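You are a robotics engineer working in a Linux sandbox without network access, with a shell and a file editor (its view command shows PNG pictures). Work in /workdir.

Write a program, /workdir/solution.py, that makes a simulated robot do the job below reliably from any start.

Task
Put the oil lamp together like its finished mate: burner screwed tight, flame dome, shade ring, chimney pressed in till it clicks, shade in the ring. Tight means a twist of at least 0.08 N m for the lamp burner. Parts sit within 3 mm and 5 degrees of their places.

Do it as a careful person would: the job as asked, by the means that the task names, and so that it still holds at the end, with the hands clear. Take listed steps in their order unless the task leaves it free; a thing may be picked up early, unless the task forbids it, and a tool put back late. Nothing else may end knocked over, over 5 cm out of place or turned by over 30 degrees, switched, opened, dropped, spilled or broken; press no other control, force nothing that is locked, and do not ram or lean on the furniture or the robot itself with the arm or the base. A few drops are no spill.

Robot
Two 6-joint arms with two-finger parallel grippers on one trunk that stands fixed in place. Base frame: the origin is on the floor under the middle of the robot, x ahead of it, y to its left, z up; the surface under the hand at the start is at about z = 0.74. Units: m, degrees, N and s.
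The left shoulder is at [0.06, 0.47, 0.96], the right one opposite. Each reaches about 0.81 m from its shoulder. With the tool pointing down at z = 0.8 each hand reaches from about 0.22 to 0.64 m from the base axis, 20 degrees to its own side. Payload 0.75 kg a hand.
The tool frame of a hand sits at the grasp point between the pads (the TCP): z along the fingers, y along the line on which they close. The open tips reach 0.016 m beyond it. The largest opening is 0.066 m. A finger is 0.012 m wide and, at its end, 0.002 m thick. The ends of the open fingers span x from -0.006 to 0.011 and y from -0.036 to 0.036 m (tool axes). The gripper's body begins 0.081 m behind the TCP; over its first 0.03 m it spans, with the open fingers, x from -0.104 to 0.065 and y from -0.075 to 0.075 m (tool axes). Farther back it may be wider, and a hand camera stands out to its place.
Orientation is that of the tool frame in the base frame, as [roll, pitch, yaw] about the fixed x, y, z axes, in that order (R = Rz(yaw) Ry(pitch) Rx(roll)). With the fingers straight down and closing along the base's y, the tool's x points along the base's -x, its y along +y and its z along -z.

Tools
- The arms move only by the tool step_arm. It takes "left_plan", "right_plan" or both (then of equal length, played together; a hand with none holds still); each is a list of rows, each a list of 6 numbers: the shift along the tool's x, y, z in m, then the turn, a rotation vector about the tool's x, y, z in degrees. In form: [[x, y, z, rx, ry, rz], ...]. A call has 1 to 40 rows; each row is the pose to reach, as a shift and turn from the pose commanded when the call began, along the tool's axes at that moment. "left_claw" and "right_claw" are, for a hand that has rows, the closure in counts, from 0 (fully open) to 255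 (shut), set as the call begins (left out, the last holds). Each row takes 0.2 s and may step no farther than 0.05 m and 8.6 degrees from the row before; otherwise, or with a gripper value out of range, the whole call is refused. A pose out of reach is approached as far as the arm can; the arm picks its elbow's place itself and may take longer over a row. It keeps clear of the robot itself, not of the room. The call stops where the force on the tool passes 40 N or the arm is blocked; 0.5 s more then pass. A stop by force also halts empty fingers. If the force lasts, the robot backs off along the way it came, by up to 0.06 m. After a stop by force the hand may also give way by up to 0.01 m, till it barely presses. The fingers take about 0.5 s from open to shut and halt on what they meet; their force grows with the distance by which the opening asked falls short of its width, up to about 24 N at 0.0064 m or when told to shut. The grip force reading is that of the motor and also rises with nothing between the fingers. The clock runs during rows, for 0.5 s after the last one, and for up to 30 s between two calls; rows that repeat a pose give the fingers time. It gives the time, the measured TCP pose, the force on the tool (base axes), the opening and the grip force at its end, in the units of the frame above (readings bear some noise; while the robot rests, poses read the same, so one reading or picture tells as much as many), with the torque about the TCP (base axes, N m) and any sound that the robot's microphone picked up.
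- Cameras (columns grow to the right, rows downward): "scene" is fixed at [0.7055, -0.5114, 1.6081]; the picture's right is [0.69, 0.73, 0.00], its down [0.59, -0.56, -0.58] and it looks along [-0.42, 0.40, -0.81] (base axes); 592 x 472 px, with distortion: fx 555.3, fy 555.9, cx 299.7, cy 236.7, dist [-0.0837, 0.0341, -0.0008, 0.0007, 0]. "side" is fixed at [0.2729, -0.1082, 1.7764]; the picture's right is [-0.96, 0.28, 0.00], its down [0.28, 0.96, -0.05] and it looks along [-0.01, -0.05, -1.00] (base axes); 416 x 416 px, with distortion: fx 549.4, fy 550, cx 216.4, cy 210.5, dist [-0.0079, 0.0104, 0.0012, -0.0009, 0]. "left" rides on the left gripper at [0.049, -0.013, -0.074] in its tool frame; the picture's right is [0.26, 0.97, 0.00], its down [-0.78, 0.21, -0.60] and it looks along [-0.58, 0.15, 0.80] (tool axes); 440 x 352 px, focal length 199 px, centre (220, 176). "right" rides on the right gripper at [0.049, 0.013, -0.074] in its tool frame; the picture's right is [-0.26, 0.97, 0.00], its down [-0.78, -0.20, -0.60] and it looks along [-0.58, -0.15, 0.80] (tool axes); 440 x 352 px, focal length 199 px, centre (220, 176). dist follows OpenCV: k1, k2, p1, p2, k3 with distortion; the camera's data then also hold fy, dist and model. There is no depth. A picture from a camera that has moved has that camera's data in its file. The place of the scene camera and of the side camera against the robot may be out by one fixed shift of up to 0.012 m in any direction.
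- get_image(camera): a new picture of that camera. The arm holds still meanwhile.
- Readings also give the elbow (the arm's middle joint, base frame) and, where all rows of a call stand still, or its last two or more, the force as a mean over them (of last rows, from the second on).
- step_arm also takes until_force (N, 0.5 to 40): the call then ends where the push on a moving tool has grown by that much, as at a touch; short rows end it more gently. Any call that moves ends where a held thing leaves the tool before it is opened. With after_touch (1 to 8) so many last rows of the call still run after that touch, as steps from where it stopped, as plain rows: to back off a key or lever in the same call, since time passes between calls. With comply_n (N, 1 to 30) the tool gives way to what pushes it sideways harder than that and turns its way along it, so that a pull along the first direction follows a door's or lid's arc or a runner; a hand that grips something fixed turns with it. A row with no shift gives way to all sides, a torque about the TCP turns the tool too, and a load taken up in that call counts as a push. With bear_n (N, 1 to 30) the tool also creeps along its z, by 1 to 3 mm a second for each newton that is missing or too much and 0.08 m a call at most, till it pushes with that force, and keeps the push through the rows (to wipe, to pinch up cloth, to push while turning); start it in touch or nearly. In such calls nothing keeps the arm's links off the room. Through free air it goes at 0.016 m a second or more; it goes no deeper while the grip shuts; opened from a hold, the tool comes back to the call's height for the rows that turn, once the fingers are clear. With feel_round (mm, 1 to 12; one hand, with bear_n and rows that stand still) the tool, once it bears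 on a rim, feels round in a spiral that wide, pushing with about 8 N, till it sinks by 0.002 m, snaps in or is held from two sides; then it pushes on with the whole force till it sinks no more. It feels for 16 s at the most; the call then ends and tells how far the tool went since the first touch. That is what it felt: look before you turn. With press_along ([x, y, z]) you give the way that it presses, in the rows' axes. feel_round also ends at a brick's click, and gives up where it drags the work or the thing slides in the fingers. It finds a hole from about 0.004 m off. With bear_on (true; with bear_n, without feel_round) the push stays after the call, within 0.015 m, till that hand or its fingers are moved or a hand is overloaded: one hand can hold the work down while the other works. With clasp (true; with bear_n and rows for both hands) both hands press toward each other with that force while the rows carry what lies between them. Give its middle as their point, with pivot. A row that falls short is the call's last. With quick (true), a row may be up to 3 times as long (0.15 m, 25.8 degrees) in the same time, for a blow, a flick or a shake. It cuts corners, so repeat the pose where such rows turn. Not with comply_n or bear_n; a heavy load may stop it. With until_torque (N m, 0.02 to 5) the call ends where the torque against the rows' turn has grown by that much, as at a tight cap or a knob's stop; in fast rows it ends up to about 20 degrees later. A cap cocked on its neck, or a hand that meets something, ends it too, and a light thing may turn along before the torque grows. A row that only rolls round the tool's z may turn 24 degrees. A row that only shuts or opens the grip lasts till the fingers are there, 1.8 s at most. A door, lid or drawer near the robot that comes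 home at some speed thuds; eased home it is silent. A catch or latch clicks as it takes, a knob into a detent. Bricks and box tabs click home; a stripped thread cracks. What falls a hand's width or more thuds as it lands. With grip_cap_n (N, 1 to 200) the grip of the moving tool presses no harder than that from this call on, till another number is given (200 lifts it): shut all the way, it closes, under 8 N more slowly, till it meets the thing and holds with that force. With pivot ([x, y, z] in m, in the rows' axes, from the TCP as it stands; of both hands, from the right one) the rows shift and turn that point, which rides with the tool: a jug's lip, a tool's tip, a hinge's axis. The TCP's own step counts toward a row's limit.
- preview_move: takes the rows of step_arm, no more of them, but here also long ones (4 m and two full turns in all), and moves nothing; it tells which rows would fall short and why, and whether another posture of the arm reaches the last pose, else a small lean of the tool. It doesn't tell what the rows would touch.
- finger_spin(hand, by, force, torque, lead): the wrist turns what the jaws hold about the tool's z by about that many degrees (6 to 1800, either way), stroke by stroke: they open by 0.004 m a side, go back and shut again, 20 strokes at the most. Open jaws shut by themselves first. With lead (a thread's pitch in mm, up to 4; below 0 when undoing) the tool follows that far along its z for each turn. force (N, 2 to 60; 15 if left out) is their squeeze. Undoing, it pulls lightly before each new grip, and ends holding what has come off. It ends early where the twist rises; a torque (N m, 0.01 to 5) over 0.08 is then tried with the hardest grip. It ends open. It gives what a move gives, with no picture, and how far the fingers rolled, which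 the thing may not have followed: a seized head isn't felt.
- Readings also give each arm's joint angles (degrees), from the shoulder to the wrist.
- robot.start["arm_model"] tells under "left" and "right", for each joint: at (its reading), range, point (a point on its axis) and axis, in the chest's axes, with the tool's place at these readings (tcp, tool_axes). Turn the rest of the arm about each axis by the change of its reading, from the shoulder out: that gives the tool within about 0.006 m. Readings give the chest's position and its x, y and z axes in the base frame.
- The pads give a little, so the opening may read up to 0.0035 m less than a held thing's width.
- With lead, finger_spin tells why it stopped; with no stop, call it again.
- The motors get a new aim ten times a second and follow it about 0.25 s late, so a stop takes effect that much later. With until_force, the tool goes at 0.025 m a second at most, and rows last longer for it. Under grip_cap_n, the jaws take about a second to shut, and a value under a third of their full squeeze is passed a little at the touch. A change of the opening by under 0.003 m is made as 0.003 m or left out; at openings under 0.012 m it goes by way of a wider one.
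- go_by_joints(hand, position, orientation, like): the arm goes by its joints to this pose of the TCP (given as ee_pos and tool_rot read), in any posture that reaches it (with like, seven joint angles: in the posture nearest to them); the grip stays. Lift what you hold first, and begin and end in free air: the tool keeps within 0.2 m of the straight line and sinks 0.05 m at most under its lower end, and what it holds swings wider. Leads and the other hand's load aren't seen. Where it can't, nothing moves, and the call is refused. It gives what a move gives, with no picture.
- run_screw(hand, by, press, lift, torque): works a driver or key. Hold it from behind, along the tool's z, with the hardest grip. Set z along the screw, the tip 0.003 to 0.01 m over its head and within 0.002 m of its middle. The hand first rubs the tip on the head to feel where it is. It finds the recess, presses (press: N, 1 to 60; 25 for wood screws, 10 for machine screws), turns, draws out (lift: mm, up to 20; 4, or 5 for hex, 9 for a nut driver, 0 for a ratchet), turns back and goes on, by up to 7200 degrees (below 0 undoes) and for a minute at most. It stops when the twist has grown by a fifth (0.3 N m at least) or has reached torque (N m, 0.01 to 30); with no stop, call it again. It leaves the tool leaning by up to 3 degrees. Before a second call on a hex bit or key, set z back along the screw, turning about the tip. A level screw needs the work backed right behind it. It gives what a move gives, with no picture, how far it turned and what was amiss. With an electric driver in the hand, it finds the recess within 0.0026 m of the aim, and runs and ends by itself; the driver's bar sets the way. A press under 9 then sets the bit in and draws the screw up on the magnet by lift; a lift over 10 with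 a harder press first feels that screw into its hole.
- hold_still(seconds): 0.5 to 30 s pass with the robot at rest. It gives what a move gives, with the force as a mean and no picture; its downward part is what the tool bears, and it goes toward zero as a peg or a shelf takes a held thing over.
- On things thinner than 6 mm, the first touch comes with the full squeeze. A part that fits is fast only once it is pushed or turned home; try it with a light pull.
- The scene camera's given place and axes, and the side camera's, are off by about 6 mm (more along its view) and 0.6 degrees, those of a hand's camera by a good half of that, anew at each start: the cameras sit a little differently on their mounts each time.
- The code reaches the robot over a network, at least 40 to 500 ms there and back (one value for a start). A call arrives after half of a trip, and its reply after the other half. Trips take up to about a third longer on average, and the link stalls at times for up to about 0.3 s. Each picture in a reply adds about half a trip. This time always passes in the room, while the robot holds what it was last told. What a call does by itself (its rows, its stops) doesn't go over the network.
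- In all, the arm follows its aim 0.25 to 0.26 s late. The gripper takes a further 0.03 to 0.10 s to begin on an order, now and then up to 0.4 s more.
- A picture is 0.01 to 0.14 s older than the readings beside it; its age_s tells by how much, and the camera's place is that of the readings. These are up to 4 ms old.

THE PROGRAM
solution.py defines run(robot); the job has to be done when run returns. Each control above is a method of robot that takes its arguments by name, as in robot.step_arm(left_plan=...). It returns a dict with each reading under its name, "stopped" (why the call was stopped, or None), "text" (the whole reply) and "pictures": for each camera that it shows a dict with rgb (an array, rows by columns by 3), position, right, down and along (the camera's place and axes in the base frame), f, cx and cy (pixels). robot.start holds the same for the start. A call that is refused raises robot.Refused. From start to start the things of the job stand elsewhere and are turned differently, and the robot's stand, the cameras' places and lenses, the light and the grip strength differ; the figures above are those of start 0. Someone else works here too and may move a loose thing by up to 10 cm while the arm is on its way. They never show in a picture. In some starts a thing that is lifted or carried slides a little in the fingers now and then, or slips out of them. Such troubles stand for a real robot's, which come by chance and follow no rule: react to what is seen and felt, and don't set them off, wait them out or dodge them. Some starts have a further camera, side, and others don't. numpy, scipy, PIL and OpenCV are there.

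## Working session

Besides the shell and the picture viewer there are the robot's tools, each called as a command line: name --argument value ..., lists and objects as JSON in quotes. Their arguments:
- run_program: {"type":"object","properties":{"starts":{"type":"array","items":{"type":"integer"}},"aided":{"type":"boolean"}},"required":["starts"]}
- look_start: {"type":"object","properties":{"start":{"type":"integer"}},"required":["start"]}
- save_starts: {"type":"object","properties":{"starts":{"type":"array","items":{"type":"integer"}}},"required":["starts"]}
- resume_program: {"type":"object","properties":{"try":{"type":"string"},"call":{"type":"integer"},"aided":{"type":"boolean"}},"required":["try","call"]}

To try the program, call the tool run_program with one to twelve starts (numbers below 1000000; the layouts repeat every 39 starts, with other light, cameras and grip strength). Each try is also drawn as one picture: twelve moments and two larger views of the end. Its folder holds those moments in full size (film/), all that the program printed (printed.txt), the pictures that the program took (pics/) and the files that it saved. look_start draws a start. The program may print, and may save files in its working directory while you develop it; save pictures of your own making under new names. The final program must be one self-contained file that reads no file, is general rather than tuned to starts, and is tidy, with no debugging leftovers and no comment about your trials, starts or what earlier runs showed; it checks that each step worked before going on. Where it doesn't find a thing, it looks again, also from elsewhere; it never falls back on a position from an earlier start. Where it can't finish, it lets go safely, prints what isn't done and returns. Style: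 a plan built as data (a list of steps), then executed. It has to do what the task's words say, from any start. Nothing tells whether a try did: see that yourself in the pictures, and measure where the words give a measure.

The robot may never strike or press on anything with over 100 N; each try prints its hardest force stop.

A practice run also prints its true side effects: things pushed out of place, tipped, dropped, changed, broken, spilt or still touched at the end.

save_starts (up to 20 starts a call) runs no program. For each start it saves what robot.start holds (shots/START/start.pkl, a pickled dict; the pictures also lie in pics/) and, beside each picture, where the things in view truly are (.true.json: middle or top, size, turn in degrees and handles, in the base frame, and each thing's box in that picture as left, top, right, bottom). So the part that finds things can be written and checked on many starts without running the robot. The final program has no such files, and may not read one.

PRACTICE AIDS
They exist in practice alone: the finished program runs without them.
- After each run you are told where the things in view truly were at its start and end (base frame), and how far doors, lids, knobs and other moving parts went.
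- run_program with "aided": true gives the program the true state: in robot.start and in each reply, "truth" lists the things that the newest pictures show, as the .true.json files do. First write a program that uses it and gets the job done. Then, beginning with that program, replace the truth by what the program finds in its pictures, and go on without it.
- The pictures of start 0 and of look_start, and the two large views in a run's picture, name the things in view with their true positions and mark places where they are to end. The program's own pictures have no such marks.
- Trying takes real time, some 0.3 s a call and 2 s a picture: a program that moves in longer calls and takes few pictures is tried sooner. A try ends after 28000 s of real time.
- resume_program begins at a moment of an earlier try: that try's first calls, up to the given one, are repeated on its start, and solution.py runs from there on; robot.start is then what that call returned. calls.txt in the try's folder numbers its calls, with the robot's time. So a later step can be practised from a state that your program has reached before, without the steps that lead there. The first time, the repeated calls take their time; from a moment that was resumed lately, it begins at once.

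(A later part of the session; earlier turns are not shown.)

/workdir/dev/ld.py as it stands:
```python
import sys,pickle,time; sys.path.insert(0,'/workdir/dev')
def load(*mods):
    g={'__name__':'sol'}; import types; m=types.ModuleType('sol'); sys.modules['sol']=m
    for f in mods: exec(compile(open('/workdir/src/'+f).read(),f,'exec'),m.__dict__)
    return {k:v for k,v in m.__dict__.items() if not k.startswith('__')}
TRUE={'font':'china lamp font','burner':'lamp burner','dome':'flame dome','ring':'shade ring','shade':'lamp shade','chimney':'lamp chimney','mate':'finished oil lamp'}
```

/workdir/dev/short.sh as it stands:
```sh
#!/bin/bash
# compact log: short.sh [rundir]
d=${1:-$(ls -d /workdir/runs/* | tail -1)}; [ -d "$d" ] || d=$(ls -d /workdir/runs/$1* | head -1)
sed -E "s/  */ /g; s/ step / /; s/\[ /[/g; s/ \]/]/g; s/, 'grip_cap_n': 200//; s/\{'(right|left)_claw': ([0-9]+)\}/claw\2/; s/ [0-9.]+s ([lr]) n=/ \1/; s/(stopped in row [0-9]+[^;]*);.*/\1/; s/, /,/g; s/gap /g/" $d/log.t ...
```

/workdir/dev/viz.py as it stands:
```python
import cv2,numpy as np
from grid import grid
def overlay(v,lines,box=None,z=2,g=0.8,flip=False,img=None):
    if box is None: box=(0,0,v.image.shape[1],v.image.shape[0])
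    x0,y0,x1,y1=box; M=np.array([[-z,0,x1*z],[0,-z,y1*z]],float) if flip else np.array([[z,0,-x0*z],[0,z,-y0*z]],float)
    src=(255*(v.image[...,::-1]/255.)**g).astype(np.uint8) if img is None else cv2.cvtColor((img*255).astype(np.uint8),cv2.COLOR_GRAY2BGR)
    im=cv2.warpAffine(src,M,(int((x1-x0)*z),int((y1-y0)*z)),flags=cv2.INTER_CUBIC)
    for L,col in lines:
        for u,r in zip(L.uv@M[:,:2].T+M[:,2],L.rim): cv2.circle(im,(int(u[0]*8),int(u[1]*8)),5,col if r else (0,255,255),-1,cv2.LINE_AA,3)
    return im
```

```bash
cd /workdir; cat src/s4_arm.py src/s5_plan.py
```

```text
# ---------------------------------------------------------------- moving

PARKED = np.array([0.0, -42, 132, 0, 85, 0])
ROBOT_FRONT, ROBOT_TOP, CLUTTER_TOP = 0.175, 0.845, TABLE + 0.04
STIFFNESS = np.array([43, 265, 227, 10.4, 37, 10.4])
SLOW_END = (0.01, 0.006, 0.003, 0.0015, 0.0005, 0)


def clearance(points, obstacles, floor):
    """How far points keep from the floor, the robot's stand and the obstacles, up to 0.06 m."""
    least = min(points[:, 2].min() - floor, np.maximum(*(points[:, ::2] - [ROBOT_FRONT, ROBOT_TOP]).T).min(), 0.06)
    for shape, back in obstacles:
        local = carry(back, points)
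        local = local[norm(local - shape.middle, axis=1) < shape.size + max(least, 0)]
        if len(local):
            least = min(least, shape.distance(local).min())
    return least


def room_at(hand, q, obstacles, gap, load=(), floor=TABLE, grazing=False):
    """The clearance of an arm and its load in a true posture; grazing fingers need only stay above the floor."""
    elbow, wrist, tool = chain(hand, q)
    body = np.vstack([carry(tool, GRIPPER), np.linspace(elbow, wrist, 8)])
    fingers = np.vstack([finger_cuts(gap, np.linspace(0.016, -0.075, 11)).reshape(-1, 3), *load])
    fingers = carry(tool, fingers)
    below = 0 if grazing and fingers[:, 2].min() > floor else floor
    return min(clearance(body, obstacles, floor), clearance(fingers, obstacles, below))


class Trouble(Exception):
    """A step did not go as it should; it may be tried again."""


class Arms:
    """Moves the arms to true poses, making up for the joints' friction, and takes the pictures."""

    def __init__(self, robot):
        self.robot, self.world = robot, World()
        self.cameras = [camera for camera in ('scene', 'side') if camera in robot.start['pictures']]
        self.read(robot.start)
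        self.command = dict(self.world.joints)
        self.in_step, self.sounds = dict.fromkeys(HANDS, False), ''
        self.learnt = {hand: np.zeros((2, 6)) for hand in HANDS}
        self.lag = {hand: np.zeros(6) for hand in HANDS}

    def read(self, reply):
        self.reply = reply
        for hand in HANDS:
            q = np.delete(reply[f'{hand}_joint angles'], 2)
            axes = Rotation.from_euler('xyz', reply[f'{hand}_tool_rot'], degrees=True).as_matrix()
            fine = posture_near(hand, pose(reply[f'{hand}_ee_pos'], axes), q)
            self.world.joints[hand] = q if fine is None or abs(fine - q).max() > 0.3 else (q + fine) / 2
            self.world.gap[hand] = reply[f'{hand}_finger_gap']

    def call(self, control, **arguments):
        try:
            self.read(getattr(self.robot, control)(**arguments))
        except self.robot.Refused as refusal:
            raise Trouble(f'{control} was refused: {refusal}') from refusal
        self.sounds += self.reply['text'].lower()
        return self.reply

    def feel(self, hand):
        """Makes sure that the fingers still have their part."""
        name, world = self.held(hand), self.world
        if name and not HOLDS[name].gaps[0] < world.gap[hand] < HOLDS[name].gaps[1]:
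            world.lay(name, world.frame(name), ON_TABLE)
            world.lost.add(name)
            raise Trouble(f'the {name} is not between the fingers')

    def picture(self, camera):
        return self.world.view(camera, self.robot.get_image(camera=camera)['pictures'][camera])

    def held(self, hand):
        return next((name for name, body in self.world.bodies.items() if body.parent == hand), None)

    # The joints stop short of their command, by more where they lift the arm.

    def lags(self, hand, q):
        """Reading less command for each joint, after it has gone down (row 0) or up (row 1) in angle."""
        out = norm(np.mean([chain(hand, q)[1], forward(hand, q)[:3, 3]], 0)[:2] - SHOULDER[hand][:2])
        usual = [[0.15, 4.0 * out, 0.9, 0.2, 0.22, 0.2], [-0.15, 0.28, 0.12, -0.2, -0.22, -0.2]]
        return usual + self.learnt[hand]

    def resume(self, hand):
        """After a stop, the robot commands the pose that the arm has got to."""
        self.lag[hand] = np.zeros(6)
        self.command[hand] = self.world.joints[hand]
        self.in_step[hand] = False

    def send(self, hand, commands, **options):
        """Plays commanded postures as rows; returns why the robot stopped, if it did."""
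        frames = [forward(hand, self.command[hand])]
        for q in commands:
            twist = change(frames[-1], forward(hand, q))
            roll = norm(twist[:3]) < 1e-6 and norm(np.cross(twist[3:], frames[-1][:3, 2])) < 1e-6
            count = int(max(norm(twist[:3]) / 0.045, np.degrees(norm(twist[3:])) / (22 if roll else 8))) + 1
            frames += [nudged(frames[-1], twist * k / count) for k in range(1, count + 1)]
        self.command[hand] = commands[-1]
        for first in range(0, len(frames) - 1, 40):
            rows = [change(np.eye(4), inverse(frames[first]) @ frame) for frame in frames[first + 1:first + 41]]
            plan = [[*map(float, row[:3]), *map(float, np.degrees(row[3:]))] for row in rows]
            reply = self.call('step_arm', **{f'{hand}_plan': plan}, **options)
            self.in_step[hand] &= 'out of reach' not in reply['text']
            if reply['stopped']:
                self.resume(hand)
                break
        self.feel(hand)
        return reply['stopped']

    def follow(self, hand, path, **options):
        """Goes through true postures, each joint commanded ahead by its lag."""
        commands, last = [], self.world.joints[hand]
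        moved = np.zeros(6, int)
        for q in path:
            q = q - self.world.offsets(hand, q - self.world.offsets(hand, q))
            going = abs(q - last) > 0.04
            moved = np.where(going, np.sign(q - last), moved).astype(int)
            self.lag[hand] = np.where(moved, self.lags(hand, q)[(moved + 1) // 2, range(6)], self.lag[hand])
            last = np.where(going, q, last)
            commands.append(np.where(moved, last - self.lag[hand], self.command[hand]))
        self.miss = None
        stop = self.send(hand, commands, **options)
        if not stop:
            self.miss = moved, self.world.joints[hand] - last
        return stop

    def line(self, hand, *goals, step=0.015):
        """The true postures along straight lines from where the tool is, with a slow end."""
        start, path = self.world.frame(hand), [self.world.posture(hand)]
        for goal in goals:
            twist = change(start, goal)
            length = max(norm(twist[:3]), np.degrees(norm(twist[3:])) * step / 6, 1e-6)
            ending = [left for left in SLOW_END if left < 0.7 * length] if goal is goals[-1] else [0]
            for left in [*np.linspace(length, ending[0], int((length - ending[0]) / step) + 2)[1:-1], *ending]:
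                q = posture_near(hand, nudged(start, twist * (1 - left / length)), path[-1])
                if q is None or leeway(q) < -6:
                    raise Trouble('a straight move leaves the reach of the arm')
                path.append(q)
            start = goal
        return path[1:]

    def free_move(self, hand, path):
        """Follows a path through free air, and corrects the lags by what the move missed."""
        if not self.in_step[hand]:
            self.jump(hand, self.world.joints[hand] - self.lags(hand, self.world.joints[hand]).mean(0))
        stop = self.follow(hand, path)
        if stop:
            raise Trouble(f'the {hand} arm was stopped: {stop}')
        moved, miss = self.miss
        for joint in np.flatnonzero(moved):
            self.learnt[hand][(moved[joint] + 1) // 2, joint] += 0.2 * np.clip(miss[joint], -0.6, 0.6)

    def slide(self, hand, *goals):
        self.free_move(hand, self.line(hand, *goals))

    def settle(self, hand, goal, point, within=0.0008, height=0.002):
        """Brings a point of the tool to its place in the goal, within so much sideways and in height.

        The shoulder and the elbow have the most play, so the tool always comes from above, and the
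        last bit sideways is made up by the base and the wrist."""
        for _ in range(9):
            now = self.world.frame(hand)
            off, turn = carry(goal, point) - carry(now, point), change(now, goal)[3:]
            aside, askew = norm(off[:2]), np.degrees(norm(turn))
            if aside < within and abs(off[2]) < height and askew < 1.5:
                return
            if off[2] < -0.005:
                self.slide(hand, shifted(goal, Z * min(height, 0.001)))
            elif off[2] > height or aside > 0.004 or askew > 1.5:
                self.slide(hand, shifted(goal, Z * 0.007), shifted(goal, Z * min(height, 0.001)))
            elif off[2] < -height:
                self.slide(hand, shifted(now, off * [1, 1, 0.8] if aside > within else Z * off[2] * 0.8))
            else:
                self.trim(hand, point, off, turn)
        if norm(carry(goal, point) - carry(self.world.frame(hand), point)) > 0.005:
            raise Trouble(f'the {hand} arm does not get to its place')

    def trim(self, hand, point, off, turn):
        q, now = self.world.posture(hand), self.world.frame(hand) @ pose(point)
        weights = np.array([1, 1, 0.2, 0.04, 0.04, 0.02])
        slopes = np.array([change(now, forward(hand, q + e * 0.01) @ pose(point)) * 100 * weights
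                           for e in np.eye(6)]).T
        wanted, options = np.concatenate([off, turn]) * weights, []
        for joints in ([0], [3], [4], [2], [0, 4], [3, 4], [0, 3], [0, 2]):
            steps = np.zeros(6)
            steps[joints] = np.linalg.lstsq(slopes[:, joints], wanted, rcond=None)[0]
            play = sum(norm(slopes[:, j]) ** 2 * (0.3 if j == 2 else 0.08) ** 2 for j in joints)
            options.append((norm(slopes @ steps - wanted) ** 2 + play + 1e-7 * norm(steps) ** 2, steps))
        steps = min(options, key=lambda option: option[0])[1]
        self.free_move(hand, [q + steps * share for share in (0.4, 0.7, 0.9, 1)])

    def jump(self, hand, q):
        """Goes by the joints to a read posture, which also puts the command in step."""
        goal = forward(hand, q)
        turned = Rotation.from_matrix(goal[:3, :3]).as_euler('xyz', degrees=True)
        reply = self.call('go_by_joints', hand=hand, position=goal[:3, 3].tolist(), orientation=turned.tolist(),
                          like=np.insert(q, 2, 0).tolist())
        if reply['stopped']:
            self.resume(hand)
            raise Trouble(f"the {hand} arm was stopped: {reply['stopped']}")
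        self.command[hand], self.lag[hand], self.in_step[hand] = q, self.world.joints[hand] - q, True
        self.feel(hand)

    def press(self, hand, force, point):
        """Commands each joint so far beyond its reading that a point of the tool pushes straight down."""
        q = self.world.joints[hand]
        heights = np.array([carry(forward(hand, q + e * 0.01), point)[2] for e in np.eye(6)])
        levers = (carry(forward(hand, q), point)[2] - heights) / np.radians(0.01)
        down, up = self.lags(hand, q)
        self.lag[hand] = down + (up - down) * ramp(levers, -0.03, 0.03)
        goal = q - self.lag[hand] + np.degrees(force * levers / STIFFNESS)
        return self.send(hand, np.linspace(self.command[hand], goal, 6)[1:])

    def grip(self, hand, gap, force=200):
        counts = int(np.clip(round(255 * (1 - gap / OPEN)), 0, 255))
        self.call('step_arm', grip_cap_n=force, **{f'{hand}_plan': [[0] * 6] * 3, f'{hand}_claw': counts})
        if self.reply['stopped']:
            self.resume(hand)
        self.feel(hand)

    # Keeping clear of things.

    def load(self, hand):
        name = self.held(hand)
        return [carry(self.world.within(name, hand), self.world.bodies[name].shape.points())] if name else []

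    def travel(self, hand, goal):
        """Goes to a true posture, lifting the arm from the shoulder as far as is needed to pass over things."""
        start, obstacles, load = self.world.posture(hand), self.world.obstacles(), self.load(hand)

        def room(q, floor=TABLE):
            return room_at(hand, q, obstacles, self.world.gap[hand], load, floor)

        def between(a, b):
            return list(np.linspace(a, b, int(max(abs(b - a) / [3, 3, 3, 7, 6, 7])) + 2)[1:])

        flips, ends = start[4] * goal[4] < 0, [room(start), room(goal)]
        options = []
        for lifts in sorted(itertools.product((0, 6, 12, 20, 30, 45, 60), repeat=2), key=sum):
            a, b = (q - np.eye(6)[1] * min(lift, q[1] - JOINT_LOW[1]) for q, lift in zip((start, goal), lifts))
            legs = between(start, a), between(a, b), between(b, goal)
            near = not flips and norm(forward(hand, a)[:2, 3] - forward(hand, b)[:2, 3]) < 0.05
            wanted = min(0.03, 0.7 * min(ends)) if near else 0.055 if flips else 0.035
            spare = min(min(room(q, TABLE if near else CLUTTER_TOP) for q in legs[1] + [a]) - wanted,
                        *(min(map(room, leg)) - min(0.015, 0.6 * end, end) for leg, end in zip(legs[::2], ends)))
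            options.append((spare, legs))
            if spare >= 0:
                break
        spare, legs = max(options, key=lambda option: option[0])
        if spare < -0.012:
            raise Trouble('there is no clear way for the arm')
        if flips or not self.in_step[hand]:
            stop = self.follow(hand, legs[0]) if norm(legs[0][-1] - start) > 1 else None
            if not stop:
                self.jump(hand, legs[1][-1] - self.world.offsets(hand, legs[1][-1]))
                stop = self.follow(hand, legs[2]) if norm(legs[1][-1] - goal) > 1 else None
        else:
            path = [q for leg, a in zip(legs, (start, legs[0][-1], legs[1][-1])) if norm(leg[-1] - a) > 0.01
                    for q in leg]
            stop = self.follow(hand, path) if path else None
        if stop:
            raise Trouble(f'the {hand} arm was stopped: {stop}')

    def park(self, hand):
        if norm(self.world.posture(hand) - PARKED) > 12:
            self.travel(hand, PARKED)


# ---------------------------------------------------------------- choosing hands, grasps and places

@dataclass(frozen=True)
class Hold:
    """How a part is handled."""
    height: float           # of the fingertips on its axis
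    gaps: tuple             # the least and the most that the opening reads with the part in it
    opening: float          # of the fingers as they go round it
    leans: tuple = ()       # of the tool against its axis as it goes onto the lamp, the best first
    rises: tuple = ()       # above its seat, at which it is lined up with the lamp
    waist: float = 0.0      # where on its axis it is taken when it lies


HOLDS = {
    'font': Hold(0.088, (0.023, 0.034), 0.046),
    'burner': Hold(0.007, (0.035, 0.051), OPEN, (0,), (0.011,), 0.02),
    'dome': Hold(0.0125, (0.019, 0.029), 0.042, (20, 10, 30, 0, 40), (0.021,), 0.011),
    'ring': Hold(0.002, (0.044, 0.055), 0.062, (20, 10, 30, 0, 40), (0.025,)),
    'chimney': Hold(0.086, (0.02, 0.045), 0.05, (10, 20, 0, 30), (0.033, 0.018), 0.09),
    'shade': Hold(0.0605, (0.044, 0.056), OPEN, (20, 30, 10, 40, 0), (0.124, 0.016)),
}
PARTS = tuple(SEAT)
LEANS = (10, 20, 0, 30, 40, 50)
SLANTS = (0, 10, -10, 20, -20, 30, -30, 40, -40, 50, -50)
TURNS = range(0, 360, 15)
CLEAR_TURNS = {'ring': range(30, 360, 60), 'burner': [turn for turn in TURNS if (turn + 45) % 180 <= 90]}
TOO_DEAR, DEAD_END = 2.0, 20


@dataclass
class Way:
    """A way to take or to put a part: the tool's frame in the part's, the part's frame, the posture above it."""
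    cost: float = np.inf
    hand: str = None
    grasp: np.ndarray = None
    frame: np.ndarray = None
    posture: np.ndarray = None

    def plus(self, cost):
        return replace(self, cost=self.cost + cost)


def cheapest(ways):
    return min(ways, key=lambda way: way.cost, default=Way())


def upright_grasp(name, lean, turn):
    axes = spin(Z, turn) @ spin(Y, 180 - lean)
    return pose(Z * (HOLDS[name].height + 0.003 * np.sin(np.radians(lean))) - axes @ FINGERTIP, axes)


def lying_grasps(name, lean, roll=0):
    """The tool's two frames across a lying part, rolled about its axis from straight above."""
    both = (spin(Z, roll + 90 - 90 * way) @ spin(Y, 180 - way * lean) for way in (1, -1))
    return [pose(Z * HOLDS[name].waist - axes @ (FINGERTIP - Z * (0.004 if roll else 0.007)), axes) for axes in both]


def lean_of(grasp):
    """How far the tool leans against a part's axis: above zero with the camera on the lower side."""
    return np.degrees(np.arctan2(-grasp[2, 0], -grasp[2, 2]))


def carried(name, frame, grasp):
    """The grasp once a part is lifted: a lying chimney, held lightly by its top, swings down between the pads."""
    if name != 'chimney':
        return grasp
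    across = (frame @ grasp)[:3, 1]
    upright = (Z - across * across[2]) @ frame[:3, :3]
    swing = spin(unit(np.cross(upright, Z)), angle(upright, Z))
    return pose(Z * HOLDS[name].waist, swing) @ shifted(grasp, -Z * HOLDS[name].waist)


def turned(frame):
    return [frame @ pose(axes=spin(Z, turn)) for turn in TURNS]


class Planner:
    """Weighs the ways in which the arms can take the parts and put them somewhere."""

    def __init__(self, world):
        self.world = world

    def best(self, hand, name, pairs, rise, obstacles, roll=0):
        """The best of these (frame, grasp) pairs to come down to from so far above, with the wrist near a roll."""
        now, options, best = self.world.posture(hand), [], Way()
        for frame, grasp in pairs:
            for first in postures(hand, shifted(frame @ grasp, Z * rise)):
                last = posture_near(hand, frame @ grasp, first) if leeway(first) > 0 else None
                if last is not None and leeway(last) > 0 and first[4] * last[4] > 0 and abs(last - first).max() < 45:
                    cost = 0.002 * (abs(first - now).max() + abs(first[5] - roll)) + 0.004 * abs(first[3])
                    cost += 0.3 * (first[4] < 0) + ramp(min(leeway(first), leeway(last)), 18, 0) ** 2
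                    options.append((Way(cost, hand, grasp, frame, first), last))
        for way, last in sorted(options, key=lambda option: option[0].cost):
            if way.cost < best.cost:
                room = min(room_at(hand, q, obstacles, HOLDS[name].opening, grazing=True)
                           for q in np.linspace(way.posture, last, 3))
                best = cheapest([best, way.plus(2 * ramp(room, 0.025, 0.004) ** 2 if room > 0.004 else np.inf)])
        return best

    def take(self, hand, name, frame, grasps):
        obstacles = self.world.obstacles(name, self.world.bodies[name].parent or name)
        return self.best(hand, name, [(frame, grasp) for grasp in grasps], 0.065, obstacles)

    def take_upright(self, hand, name, frame, lean):
        turns = CLEAR_TURNS[name] if name in self.world.turn_known else TURNS
        return self.take(hand, name, frame, [upright_grasp(name, lean, turn) for turn in turns])

    def takes(self, hand, name):
        """The ways in which a hand can take a part from where it is, the best first."""
        frame, tilt = self.world.frame(name), self.world.tilt(name)
        if tilt < 20:
            ways = [self.take_upright(hand, name, frame, lean).plus(0.15 * rank) for rank, lean in enumerate(LEANS)]
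        else:
            ways = [self.take(hand, name, frame, [grasp])
                    .plus(abs(lean_of(carried(name, frame, grasp)) - 15) / 60 + abs(roll) / 20)
                    for slant in SLANTS for roll in (0, 15, -15, 28, -28, 40, -40)
                    for grasp in lying_grasps(name, tilt - slant, roll)]
        return sorted((way for way in ways if way.cost < np.inf), key=lambda way: way.cost)

    def onto_lamp(self, hand, name, grasp, font):
        if not -12 < lean_of(grasp) < max(HOLDS[name].leans) + 12:
            return Way()
        return self.best(hand, name, [(seat, grasp) for seat in turned(font @ pose(Z * SEAT[name]))],
                         HOLDS[name].rises[0] + 0.025, self.world.obstacles(name, 'font'),
                         -150 * MIRROR[hand] if name == 'burner' else 0)

    def servers(self, name, font):
        """The cost of putting a part on the lamp, for each hand and lean with which it can be done."""
        costs = {(hand, lean): self.onto_lamp(hand, name, upright_grasp(name, lean, 0), font).cost + 0.2 * rank
                 for hand in HANDS for rank, lean in enumerate(HOLDS[name].leans)}
        return {key: cost for key, cost in costs.items() if cost < TOO_DEAR}

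    def workable(self, font):
        """Whether the lamp can be put together with the font at this frame, the wrist turning all round."""
        obstacles = self.world.obstacles('font', 'burner')
        tools = [seat @ upright_grasp('burner', 0, 0) for seat in turned(font @ pose(Z * SEAT['burner']))]
        return any(cost < 0.9 and all(room_at(hand, q, obstacles, OPEN) > 0.012
                                      for tool in tools for q in postures(hand, tool)[:1])
                   for (hand, _), cost in self.servers('burner', font).items()) and bool(self.servers('shade', font))

    def direct(self, name, frame, servers):
        """The best way to take a part such that the same hand can put it on the lamp."""
        best, font = Way(), self.world.frame('font')
        if name == 'chimney' and angle(frame[:3, 2], Z) >= 20:
            return cheapest(way.plus(self.onto_lamp(hand, name, carried(name, frame, way.grasp), font).cost)
                            for hand in HANDS for way in self.takes(hand, name)[:8])
        for (hand, lean), cost in sorted(servers.items(), key=lambda item: item[1]):
            if cost < best.cost and angle(frame[:3, 2], Z) < 20:
                best = cheapest([best, self.take_upright(hand, name, frame, lean).plus(cost)])
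        return best

    def places(self, hand, name, shun=None):
        """Free places from which a part can go on to the lamp, each as its cost and its frames, the best first."""
        world, shape, here = self.world, SHAPES[name], self.world.middle(name)
        servers = {} if name == 'font' else self.servers(name, world.frame('font'))
        others = [(world.middle(other), world.bodies[other].shape.size) for other in world.known()
                  if name not in (other, world.bodies[other].parent)]
        spots, places = [], []
        for spot in table_grid(0.03, (0.25, 0.56), (-0.42, 0.13)):
            room = min((norm((at - spot)[:2]) - size for at, size in others), default=1) - shape.radius
            far = {side: max(abs(norm((spot - SHOULDER[side])[:2]) - 0.42) - 0.05, 0) / 0.18 for side in HANDS}
            cost = 2 * ramp(room, 0.08, 0.02) ** 2 + ramp(spot[0], 0.32, 0.22) + norm((here - spot)[:2])
            cost += far[hand] ** 2 + min((far[side] ** 2 for side, _ in servers), default=0)
            if room > 0.02 and (shun is None or norm((shun - spot)[:2]) > 0.16):
                spots.append((cost, spot))
        for cost, spot in sorted(spots, key=lambda entry: entry[0])[:14]:
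            frames = turned(pose(spot))
            if name == 'font':
                places += [(cost, frames)] if len(places) < 4 and self.workable(frames[0]) else []
            else:
                places.append((cost + min(self.direct(name, frames[0], servers).cost, DEAD_END), frames))
        return sorted(places, key=lambda place: place[0])

    def onto_table(self, hand, name, grasp, places):
        best, obstacles = Way(), self.world.obstacles(name)
        for cost, frames in places:
            if cost < best.cost:
                way = self.best(hand, name, [(frame, grasp) for frame in frames], 0.04, obstacles)
                best = cheapest([best, way.plus(cost)])
        return best

    def relay(self, name, shun=None):
        """The best way to take a part in order to set it down where it is handier."""
        best = Way()
        for hand in HANDS:
            takes = self.takes(hand, name)[:10]
            places = self.places(hand, name, shun) if takes else []
            for way in takes:
                if places and way.cost + places[0][0] < best.cost:
                    onward = self.onto_table(hand, name, carried(name, way.frame, way.grasp), places)
                    best = cheapest([best, way.plus(onward.cost)])
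        return best if best.cost < DEAD_END else Way()

    def route(self, name):
        """The way to take a part, and whether it can go straight onto the lamp then."""
        way = self.direct(name, self.world.frame(name), self.servers(name, self.world.frame('font')))
        relay = self.relay(name) if way.cost > TOO_DEAR else Way()
        return (relay, False) if relay.cost < way.cost + 1 else (way, True)

    def blocker(self, name):
        """A loose part without which there would be a way for this one."""
        return next((other for other in PARTS[PARTS.index(name) + 1:] if other in self.world.known()
                     and Planner(self.world.supposing(gone=[other])).route(name)[0].cost < np.inf), None)

    def crowded(self):
        """Whether the lamp, as it grows, would keep the hands from a part that they can take otherwise."""
        def free(name, **change):
            planner = Planner(self.world.supposing(PARTS[:PARTS.index(name)], **change))
            return any(way.cost < TOO_DEAR for hand in HANDS for way in planner.takes(hand, name))

        return any(not free(name) and free(name, gone=['font']) for name in PARTS if name in self.world.known())
```

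```bash
cd /workdir; cat dev/harness.py dev/mk.py dev/rl.py dev/tt.py; ls runs | tail -5; ls runs/023_start2 | head -30; ls runs/023_start2/pics | head -50
```

```text
# ======== development harness
import pickle, builtins, time as _time, copy as _copy, traceback, base64, zlib
np.set_printoptions(linewidth=220, suppress=True, precision=2)
_LOG = open('log.txt', 'w')
def note(*a): builtins.print(*a, file=_LOG, flush=True)
def print(*a): builtins.print(*a); note('PRINT', *a)
_TRUE={'china lamp font':'font','lamp burner':'burner','flame dome':'dome','shade ring':'ring','lamp shade':'shade','lamp chimney':'chimney','finished oil lamp':'mate'}
def _snap(w):
    d = {k: _copy.deepcopy(v) for k, v in w.__dict__.items() if k not in ('bodies', 'options', 'last_fit')}
    d['bodies'] = {n: (b.parent, b.base.copy()) for n, b in w.bodies.items()}
    return d
def _restore(w, d):
    for n, (p, b) in d['bodies'].items(): w.put(n, p, b, np.eye(6))
    w.__dict__.update({k: v for k, v in d.items() if k != 'bodies'})
class _Proxy:
    def __init__(s, robot):
        s.robot, s.start, s.Refused, s.n, s.looks, s.calls, s.truth = robot, robot.start, robot.Refused, _RESUME_AT, [], [], {}
        s.seen(robot.start)
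    def seen(s, r):
        s.fresh = {_TRUE[t['name']]: t for t in r.get('truth', []) if t['name'] in _TRUE}; s.truth.update(s.fresh)
        if 'burner' in s.fresh:
            t = s.fresh['burner']; t['centre'] = np.array(t['centre']) - spin(Z, t['yaw']) @ [0.005, 0, 0]
    def __getattr__(s, name):
        def f(**k):
            try: r = getattr(s.robot, name)(**k)
            except s.Refused as e: note('REFUSED', name, e); raise
            s.n += 1; s.seen(r)
            s.calls.append((s.n, name, k, {a: b for a, b in r.items() if a != 'pictures'}))
            if name == 'get_image': s.pic = (s.n, k['camera'], {a: b for a, b in r['pictures'][k['camera']].items() if a != 'rgb'})
            elif name != 'preview_move':
                h = k.get('hand') or ('left' if 'left_plan' in k else 'right'); extra = {a: b for a, b in k.items() if a not in ('left_plan', 'right_plan', 'position', 'orientation', 'like', 'hand')}
                note(f"#{s.n} {r['time']:.1f}s {name[:4]} {h[0]} n={len(k.get(h + '_plan', []))}", extra or '', (np.array(r[h + '_ee_pos']) * 1e3).round(1), 'gap', round(r[h + '_finger_gap'] * 1e3, 1), 'F', r[h + '_wrist_force'], r[h + '_ft_torque'], *[l for l in r['text'].split('\n') if not l.startswith(('time', 'left_', 'right_', 'chest', 'right joints', 'left joints'))])
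            return r
        return f
_RESUME_AT, _STATE = 0, None
def _wrap(cls, name, before=None, after=None):
    old = getattr(cls, name)
    def new(self, *a, **k):
        if before: before(self, *a, **k)
        r = old(self, *a, **k)
        if after: after(self, r, *a, **k)
        return r
    setattr(cls, name, new)
def _before_view(w, camera, picture):
    if hasattr(_P, 'pic') and 'pic' in _P.__dict__: _P.looks.append((*_P.pic, _snap(w), dict(_P.fresh)))
def _after_track(w, r, view, name):
    if r is not None:
        f = w.last_fit; _T.append(f"{name[:2] if ' ' not in name else 'ms'}{'' if r else '!'}:{f.quality:.2f}/{f.share:.1f}/{w.surprise if f.quality > 0.5 else -1:.0f}" if f else name[:2] + ':none')
def _after_observe(w, r, view):
    o = []
    for n, t in _P.fresh.items():
        if n in w.bodies and r.get(n) and n != 'mate': o.append(f"{n[:2]}{((w.middle(n) - t['centre']) * 1e3).round(1)}" + (f"t{angle(w.frame(n)[:3, 2], Z):.1f}/{t['tilt']}" if w.bodies[n].parent else ''))
    note(f'#{_P.n} look {view.camera}', *_T, '| err', *o); _T.clear()
def _after_search(w, r, name, views): note('search', name, [v.camera for v in views], r, np.round(sorted([e for e, f in w.options])[::-1][:3], 2), w.middle(name).round(3).tolist() if r else ''); _T.clear()
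def _after_settle(a, r, hand, goal, point, *x, **k): note('  settle', (carry(a.world.frame(hand), point) - carry(goal, point)) * 1e3, np.degrees(change(goal, a.world.frame(hand))[3:]), 'q', a.world.posture(hand).round(0))
_T = []
_wrap(World, 'view', _before_view); _wrap(World, 'track', None, _after_track); _wrap(World, 'observe', None, _after_observe); _wrap(World, 'search', None, _after_search)
_wrap(World, 'fit_fingers', None, lambda w, r, v: note('fingers', v.camera, r, w.state[w.slot[v.camera, 'mount']][:3] * 1e3))
_wrap(Arms, 'settle', None, _after_settle)
_wrap(World, 'find_turn', None, lambda w, r, v, n: note('turn', n, w.spoke_score.max().round(2), np.median(w.spoke_score).round(2), round(heading_of(w.frame(n)[:3, 0])), _P.truth.get(n, {}).get('yaw', 0)))
for _n in ('pick', 'set_down', 'move', 'align', 'sink', 'regrip', 'leave', 'find'):
    _wrap(Job, _n, (lambda n: lambda j, *a: note('>>', n, *[(x.hand, round(float(x.cost), 2), round(angle(-x.grasp[:3, 2], Z)), x.posture.round(0).tolist()) if isinstance(x, Way) else x for x in a]) if n != 'find' else None)(_n))
_wrap(Job, 'bring', None, lambda j, r, hand, name, frame: note('  misfit', (j.world.within(name, 'font')[:3, 3] - Z * SEAT.get(name, 0)) * 1e3, round(j.world.tilt(name), 1)) if name != 'font' else None)
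_wrap(Job, 'check_seat', None, lambda j, r, hand, name: note('  seat', name, np.array(j.misfit(name)) * [1e3, 1e3, 1]))
def mark(job, label):
    note('MARK', label, _P.n)
    d = dict(world=_snap(job.world), arms={k: _copy.deepcopy(v) for k, v in job.arms.__dict__.items() if k not in ('robot', 'world', 'reply')}, job={k: _copy.deepcopy(v) for k, v in job.__dict__.items() if k not in ('arms', 'world', 'views', 'view', 'planner')})
    pickle.dump(d, open(f'mark_{_P.n}.pkl', 'wb'))
_run = run
def run(robot):
    global _P
    _P = _Proxy(robot); t = _time.time()
    try: (globals().get('experiment') or _run)(_P)
    except Exception: note(traceback.format_exc()); builtins.print(traceback.format_exc()[-900:])
    finally:
        pickle.dump((_P.looks, _P.calls), open('looks.pkl', 'wb')); note('real', round(_time.time() - t), 'cpu', round(_time.process_time()))

def truth(job, *names, cam='scene'):
    _P.get_image(camera=cam); note('  truth', *[f"{n} {(np.array(_P.fresh[n]['centre']) * 1e3).round(1)} yaw {_P.fresh[n]['yaw']} tilt {_P.fresh[n]['tilt']} {({k: v for k, v in _P.fresh[n].items() if k not in ('name', 'centre', 'size', 'yaw', 'tilt', 'foot_top_z', 'box')}) or ''};" for n in names if n in _P.fresh])

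_wrap(Arms, 'press', lambda a, h, f, p: setattr(a, '_q0', a.world.joints[h]), lambda a, r, h, f, p: note('  press', f, 'moved', a.world.joints[h] - a._q0, 'lag', a.world.joints[h] - a.command[h]))
_wrap(World, 'search_lamp', None, lambda w, r, name, views: (note('search_lamp', name, r, np.round(sorted([e for e, f in w.options])[::-1][:3], 2), (w.within(name, 'font')[:3, 3] - Z * SEAT[name]) * 1e3 if r else '', w.tilt(name) if r else ''), _T.clear()))
_wrap(Job, 'recover', lambda j: note('>> recover'))
def _attempt(job, step, old=Job.attempt):
    if step.words in job.__dict__.setdefault('done', set()): return True
    note('STEP', step.words); ok = old(job, step)
    if ok: job.done.add(step.words); mark(job, step.part)
    return ok
Job.attempt = _attempt
def _job_init(job, robot, old=Job.__init__):
    if _STATE: robot.start.setdefault('pictures', {})
    old(job, robot)
    if _STATE:
        d = pickle.loads(zlib.decompress(base64.b64decode(_STATE))); _restore(job.world, d['world']); job.arms.__dict__.update(d['arms']); job.__dict__.update(d['job'])
Job.__init__ = _job_init
_wrap(Job, 'offer', None, lambda j, r, name: mark(j, 'offered ' + name))
_wrap(World, 'find_in_hand', None, lambda w, r, v, name, p: (note('in_hand', name, r, np.round([e for e, f in w.options], 2), 'tilt', round(w.tilt(name), 1), _P.fresh.get(name, {}).get('tilt'), 'lean', round(lean_of(w.within(w.bodies[name].parent, name)))), _T.clear()))
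"""mk.py [final] | [exp.py] [run call]"""
import sys,glob,base64,zlib
s=''.join(open(f).read() for f in sorted(glob.glob('/workdir/src/s*.py')))
a=sys.argv[1:]
if a[:1]!=['final']:
    s+=open('/workdir/dev/harness.py').read()
    if a and a[0].endswith('.py'): s+=open('/workdir/dev/'+a.pop(0)).read()
    if a: s+=f"\n_RESUME_AT={a[1]}\n_STATE={base64.b64encode(zlib.compress(open(f'/workdir/runs/{a[0]}/mark_{a[1]}.pkl','rb').read()))!r}\n"
compile(s,'solution.py','exec'); open('/workdir/solution.py','w').write(s)
"""rl.py run call[:name[:half_mm]] ...   replays looks offline and draws them"""
from ld import *
globals().update(load('s1_base.py','s2_vision.py','s3_world.py'))
from viz import *
import glob
np.set_printoptions(linewidth=200,suppress=True,precision=2)
def rundir(r): return glob.glob(f'/workdir/runs/{r}*')[0]
_C={}
def looks(run):
    if run not in _C: _C[run]=pickle.load(open(rundir(run)+'/looks.pkl','rb'))
    return _C[run]
def get(run,n):
    n_,cam,pic,d,truth=[l for l in looks(run)[0] if l[0]==n][0]; w=World()
    for k,(p,b) in d['bodies'].items(): w.put(k,p,b,np.eye(6))
    import copy; w.__dict__.update({k:copy.deepcopy(v) for k,v in d.items() if k!='bodies'})
    ns=[c[0] for c in looks(run)[1] if c[1]=='get_image']; fs=sorted(glob.glob(rundir(run)+'/pics/*.png'),key=lambda s:int(s.split('/')[-1].split('_')[0])); f=fs[len(fs)-len(ns)+ns.index(n)]; assert cam in f.split('/')[-1]
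    pic=dict(pic,rgb=cv2.imread(f)[...,::-1]); return w,w.view(cam,pic),truth
def draw(run,n,name=None,half=None,size=440,observe=True,lines=True,cls=None):
    w,v,truth=get(run,n)
    if observe: res=w.observe(v)
    else: res={}
    L=[(v.outline(b.shape,w.frame(k),w.screens(k),2),(0,0,255) if res.get(k) else (255,0,255)) for k,b in w.bodies.items() if v.depth(w.middle(k))>0.03 and lines]
    flip=v.camera in HANDS; img=None if cls is None else v.colours[cls]*(0.5+0.5*v.free)+0.2*(1-v.free)
    if name is None: im=overlay(v,L,None,size/v.image.shape[1],flip=flip,img=img)
    else:
        m=w.middle(name); u=v.project(m); r=(half/1000 if half else w.bodies[name].shape.size*1.5)*v.scale(m); im=overlay(v,L,np.r_[u-r,u+r],size/2/r,flip=flip,img=img)
    cv2.putText(im,f'{run} #{n}',(3,14),0,0.45,(255,255,0),1); return im
if __name__=='__main__':
    run=sys.argv[1]; ims=[]; size=440; cols=3
    for a in sys.argv[2:]:
        if a[0]=='s': size=int(a[1:]); continue
        if a[0]=='c': cols=int(a[1:]); continue
        if a[0]=='r': run=a[1:]; continue
        raw=a.endswith('-'); pre=a.endswith('<'); cls=a.split('=')[1] if '=' in a else None; a=a.split('=')[0].rstrip('-<').split(':')
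        ims.append(draw(run,int(a[0]),a[1] if len(a)>1 else None,float(a[2]) if len(a)>2 else None,size,not pre,not raw,cls))
    grid(ims,min(cols,len(ims)),'/workdir/out/g.png')
"""tt.py run from to names: truth along the calls"""
import pickle,sys,glob,numpy as np
l,c=pickle.load(open(glob.glob(f'/workdir/runs/{sys.argv[1]}*')[0]+'/looks.pkl','rb'))
for n,name,k,r in c:
    if int(sys.argv[2])<=n<=int(sys.argv[3]) and name!='get_image':
        print(n,*[f"{w} {(np.array(t['centre'])*1e3).round(1)} y{t['yaw']:.0f} t{t['tilt']};" for w in sys.argv[4:] for t in r.get('truth',[]) if t['name'].endswith(w) and 'finished' not in t['name']])
019_start0
020_start0
021_start0
022_start2
023_start2
calls.txt
film
film.png
log.txt
looks.pkl
mark_206.pkl
pics
printed.txt
solution.py
197_left.json
197_left.png
202_right.json
202_right.png
204_right.json
204_right.png
206_right.json
206_right.png
211_right.json
211_right.png
215_right.json
215_right.png
217_right.json
217_right.png
219_right.json
219_right.png
224_right.json
224_right.png
229_right.json
229_right.png
232_right.json
232_right.png
234_right.json
234_right.png
239_right.json
239_right.png
243_right.json
243_right.png
257_right.json
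257_right.png
260_right.json
260_right.png
263_right.json
263_right.png
264_scene.json
264_scene.png
265_side.json
265_side.png
268_right.json
268_right.png
271_right.json
271_right.png
272_scene.json
272_scene.png
273_side.json
273_side.png
276_right.json
276_right.png
279_right.json
279_right.png
```

```bash
cd /workdir/dev; python3 tt.py 023 165 200 chimney; python3 rl.py 023 s520 c3 172 189 193 193- 196- 198-
```

```text
165 chimney [506.  12. 760.] y-127 t97;
166 chimney [506.  12. 760.] y-127 t97;
167 chimney [506.  12. 760.] y-127 t97;
169 chimney [506.  12. 760.] y-127 t97;
171 chimney [506.  12. 760.] y-127 t97;
173 chimney [509.  11. 759.] y-63 t97;
174 chimney [488.  14. 760.] y161 t97;
175 chimney [488.  14. 760.] y161 t97;
176 chimney [488.  14. 760.] y161 t97;
178 chimney [488.  14. 760.] y161 t97;
179 chimney [488.  14. 760.] y161 t97;
181 chimney [488.  14. 760.] y161 t97;
183 chimney [488.  14. 760.] y161 t97;
185 chimney [488.  14. 760.] y161 t97;
186 chimney [488.  14. 760.] y161 t97;
187 chimney [488.  14. 760.] y161 t97;
188 chimney [488.  14. 760.] y161 t97;
190 chimney [489.  14. 760.] y164 t97;
191 chimney [486.  10. 837.] y94 t60;
192 chimney [486.  10. 839.] y94 t60;
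194 chimney [486.  10. 840.] y94 t60;
195 chimney [485.   9. 886.] y94 t60;
197 chimney [317. -88. 990.] y95 t61;
199 chimney [317. -88. 967.] y95 t60;
200 chimney [317. -88. 966.] y95 t60;
```

View /workdir/out/g.png

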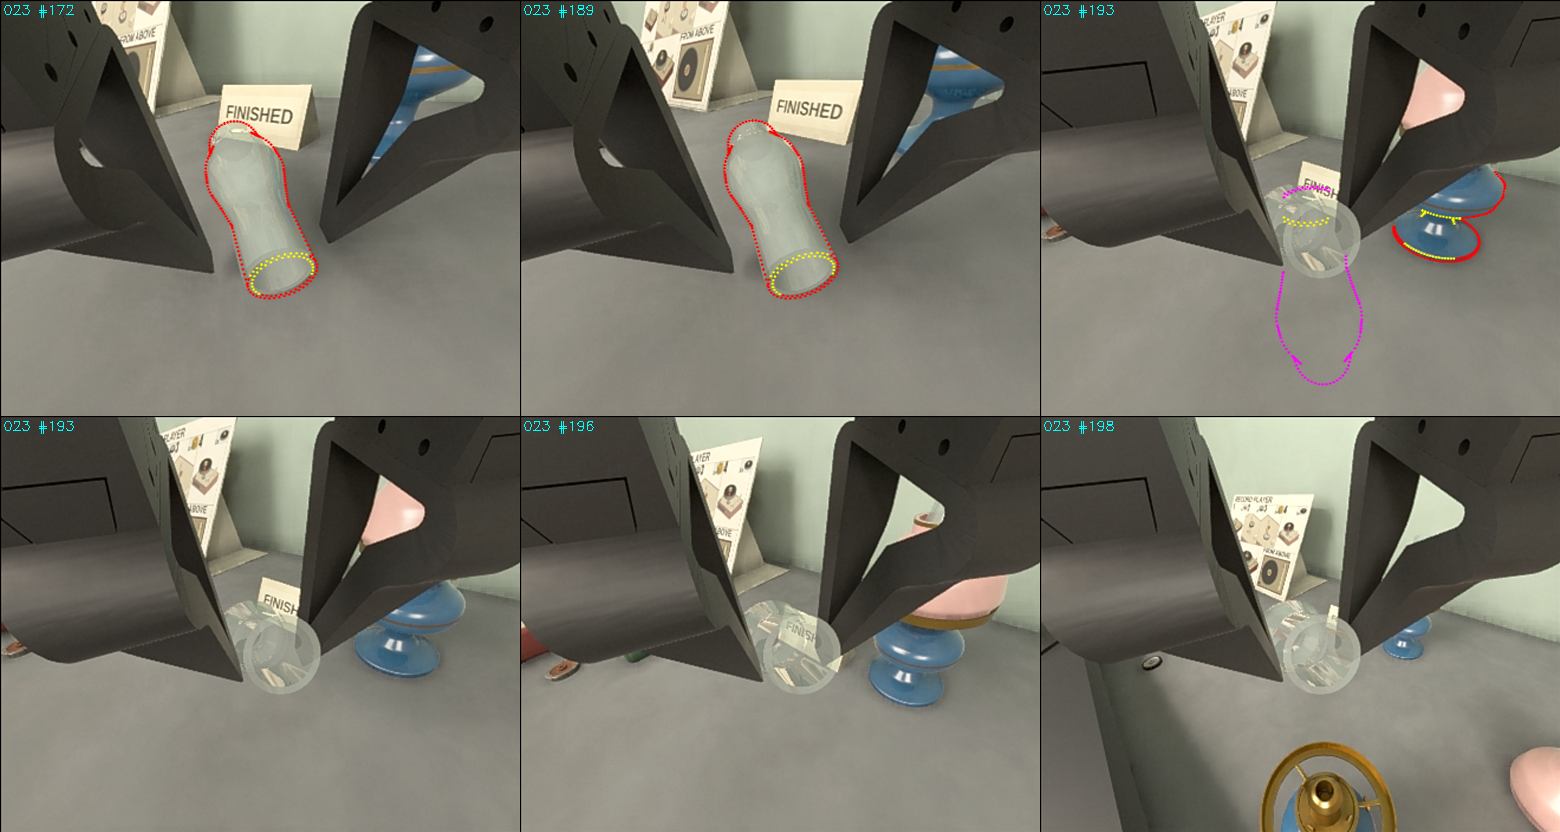

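```bash
cd /workdir/dev; python3 tt.py 022 164 215 chimney; ./short.sh 022 | sed -n '/STEP press/,$p' | head -50 | cut -c1-220
```

```text
165 chimney [506.  12. 760.] y-127 t97;
166 chimney [506.  12. 760.] y-127 t97;
167 chimney [506.  12. 760.] y-127 t97;
169 chimney [506.  12. 760.] y-127 t97;
171 chimney [506.  12. 760.] y-127 t97;
172 chimney [506.  12. 760.] y-127 t97;
173 chimney [506.  12. 760.] y-127 t97;
175 chimney [506.  12. 760.] y-127 t97;
177 chimney [506.  12. 760.] y-127 t97;
179 chimney [507.  12. 760.] y-125 t97;
181 chimney [507.  11. 781.] y54 t70;
183 chimney [ 335. -259.  834.] y-44 t26;
185 chimney [ 337. -259.  805.] y-45 t25;
187 chimney [ 339. -260.  795.] y-46 t28;
188 chimney [ 392. -313.  760.] y148 t97;
189 chimney [ 392. -313.  760.] y148 t97;
193 chimney [ 392. -313.  760.] y148 t97;
194 chimney [ 392. -313.  760.] y148 t97;
196 chimney [ 392. -313.  760.] y148 t97;
197 chimney [ 392. -313.  760.] y148 t97;
199 chimney [ 392. -313.  760.] y148 t97;
200 chimney [ 392. -313.  760.] y148 t97;
201 chimney [ 392. -313.  760.] y148 t97;
203 chimney [ 391. -313.  760.] y151 t97;
205 chimney [ 390. -314.  796.] y155 t97;
207 chimney [ 424. -309.  921.] y28 t86;
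208 chimney [ 425. -309.  922.] y28 t86;
209 chimney [ 423. -309.  968.] y28 t86;
211 chimney [ 423. -309.  969.] y27 t86;
212 chimney [ 421. -310. 1016.] y9 t82;
214 chimney [ 415. -311. 1054.] y9 t79;
215 chimney [ 415. -311. 1055.] y9 t78;
STEP press the chimney in till it clicks
>> pick chimney ('right',1.73,67,[46.0,45.0,69.0,7.0,36.0,-12.0])
#165 r3 claw62 [222.7 -466.5 1024.] g49.8 F [-0.7,-1.3,-2.0] [0.08,-0.22,0.03]
#166 l32 [226.6 472.9 1026.7] g62.4 F [5.3,1.0,2.8] [-0.11,-0.21,0.0]
#167 r31 [492.6 -9.6 836.2] g49.8 F [-6.0,-4.9,2.4] [-0.14,0.12,0.06]
#168 look right ma:0.94/0.5/1 ch:0.73/0.8/2 | err ch[-4.9 -1.7 0.]
#169 r6 [491.9 -10.9 808.7] g49.8 F [-0.5,-1.0,3.8] [-0.07,0.08,0.04]
 settle [-1.29 -0.7 -1.98] [-0.09 0.39 -0.2] q [46. 48. 70. 7. 33. -11.]
#170 look right ma:0.93/0.3/0 ch:0.64/1.0/6 | err ch[-4.7 -1.3 0.]
#171 r4 [493.4 -11.4 806.9] g49.8 F [-2.4,-2.2,2.3] [-0.14,0.23,0.04]
#172 r5 [491.6 -10. 806.8] g49.8 F [-0.7,-0.7,3.3] [-0.21,0.17,0.0]
#173 r5 [493.9 -11.2 808.7] g49.8 F [-6.3,-5.9,2.5] [0.09,-0.26,-0.01]
 settle [0.1 -1.43 -2.11] [-0.11 0.36 -0.18] q [46. 48. 70. 7. 33. -12.]
#174 look right ma:0.98/0.3/1 ch:0.70/1.0/3 | err ch[-4.6 -1.1 0.]
#175 r7 [495. -10.4 768.9] g49.8 F [-2.6,-3.2,3.2] [-0.2,0.1,0.07]
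 settle [0.53 -0.39 -0.46] [-0.15 0.15 -0.19] q [46. 52. 69. 7. 29. -12.]
#176 look right ch:0.79/1.0/13 | err ch[-5. -1.2 0.]
#177 r4 [493.3 -10.5 768.1] g49.8 F [-1.0,-0.5,0.4] [0.2,-0.13,-0.06]
 settle [0.04 -0.41 -0.8] [-0.3 0.31 0.03] q [46. 52. 69. 7. 29. -12.]
#178 look right ch:0.66/1.0/4 | err ch[-5.1 -1.3 0.]
#179 r3 claw255 [493.1 -10.5 767.9] g27.4 F [2.1,1.6,1.1] [-0.11,0.01,0.05]
#180 look right ch:0.75/0.6/2 | err ch[-6.7 -1.8 1.2]t95.8/97
#181 r8 [492.2 -12. 803.7] g28.1 F [2.2,2.2,-7.3] [0.16,-0.14,-0.02]
#182 look right ma:0.94/0.3/1 ch!:0.63/0.5/1 | err
>> set_down right chimney
#183 r38 [354.1 -273.7 860.] g28.1 F [-3.6,-1.1,3.3] [0.01,-0.08,-0.12]
#184 look right ri:0.75/0.5/1 fo:0.95/0.9/1 bu:0.85/0.3/1 ch!:0.03/0.7/-1 | err fo[-6. -0.3 0.] ri[-6.2 -0.9 -0.8]t0.2/0 bu[-5.8 -0.1 1.1]t1.4/0
#185 r7 [355.7 -273.1 830.4] g28.1 F [-7.1,-1.5,3.3] [0.05,0.05,-0.01]
#186 look right fo:0.96/0.9/0 ch!:0.16/0.5/-1 | err fo[-6. -0.3 0.]
#187 r6 [358.4 -275. 820.] g27.9 F [-6.7,-3.2,14.4] [-0.15,0.1,0.09]
 misfit [-47.02 153.55 -111.98] 0.2
>> leave right chimney None
#188 r3 claw62 [356.9 -272.2 814.8] g49.9 F [-4.3,-2.0,3.6] [0.07,0.11,0.1]
#189 r8 [358. -272.5 861.] g49.9 F [10.6,2.4,-7.0] [-0.12,-0.1,-0.02]
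#190 look right ri:0.72/0.5/2 fo:0.96/0.7/1 bu:0.91/0.3/1 ch!:0.12/1.0/-1 | err fo[-5.9 -0.3 0.] ri[-6.1 -0.7 -0.9]t0.3/0 bu[-5.6 -0.1 1.]t1.4/0
#191 look scene ms:0.79/1.0/1 ma:0.85/0.8/2 fo:0.91/0.9/0 sh:0.90/1.0/0 ri:0.79/0.9/3 bu:0.78/0.5/1 do:0.64/0.9/0 ch!:0.35/0.6/-1 | err fo[-5.7 -0.3 0.] do[-5.8 0.2 -0.4]t1.7/0 ri[-6. -0.8 -0.8]t0.4/0 sh[-5.5 0.2 0.5] bu
#192 look side ms:0.93/1.0/1 ma:0.90/0.8/0 fo:0.92/0.5/1 sh:0.97/0.9/0 ri:0.87/0.9/1 do:0.58/0.8/1 ch!:0.43/0.7/-1 | err fo[-5.6 -0.5 0.] do[-5.7 0.1 -0.4]t1.6/0 ri[-5.9 -0.9 -0.9]t0.4/0 sh[-5.5 0.4 0.5]
search chimney ['right','scene','side'] True [0.92 0.92 0.52] [0.387,-0.313,0.76]
>> pick chimney ('right',1.53,67,[9.0,29.0,101.0,25.0,71.0,40.0])
#193 r3 claw62 [357.1 -272.6 862.5] g49.9 F [5.6,1.1,-4.7] [-0.05,-0.05,-0.02]
#194 r14 [417.8 -334.8 829.1] g49.9 F [-8.8,-1.2,1.7] [0.05,-0.05,-0.07]
#195 look right ch:0.79/0.8/7 sh:0.90/0.2/1 ch:0.66/1.0/1 | err sh[-6. 0.1 0.5] ch[-5.2 0.4 0.]
#196 r6 [418.9 -333.9 806.1] g49.9 F [-0.2,-1.0,3.6] [-0.04,0.21,0.14]
#197 r4 [416. -333.1 806.4] g49.9 F [-1.4,0.8,2.1] [0.05,-0.25,-0.08]
 settle [-1.22 0.64 2.24] [0.11 0.54 0.03] q [9. 32. 101. 26. 69. 39.]
#198 look right sh:0.98/0.2/1 ch:0.62/1.0/1 | err sh[-6. 0. 0.5] ch[-5.2 0.4 -0.]
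#199 r8 [418.1 -334.2 764.5] g49.9 F [-8.1,-0.6,4.0] [0.0,0.21,0.15]
#200 r2 [418.9 -334.1 764.1] g49.9 F [-5.6,-1.2,4.2] [-0.03,0.21,0.13]
#201 r4 [418. -334.7 763.5] g49.9 F [-0.4,0.0,1.9] [-0.02,0.01,-0.01]
 settle [0.61 -0.56 0.42] [0.07 0.06 -0.04] q [9. 37. 101. 27. 63. 36.]
```

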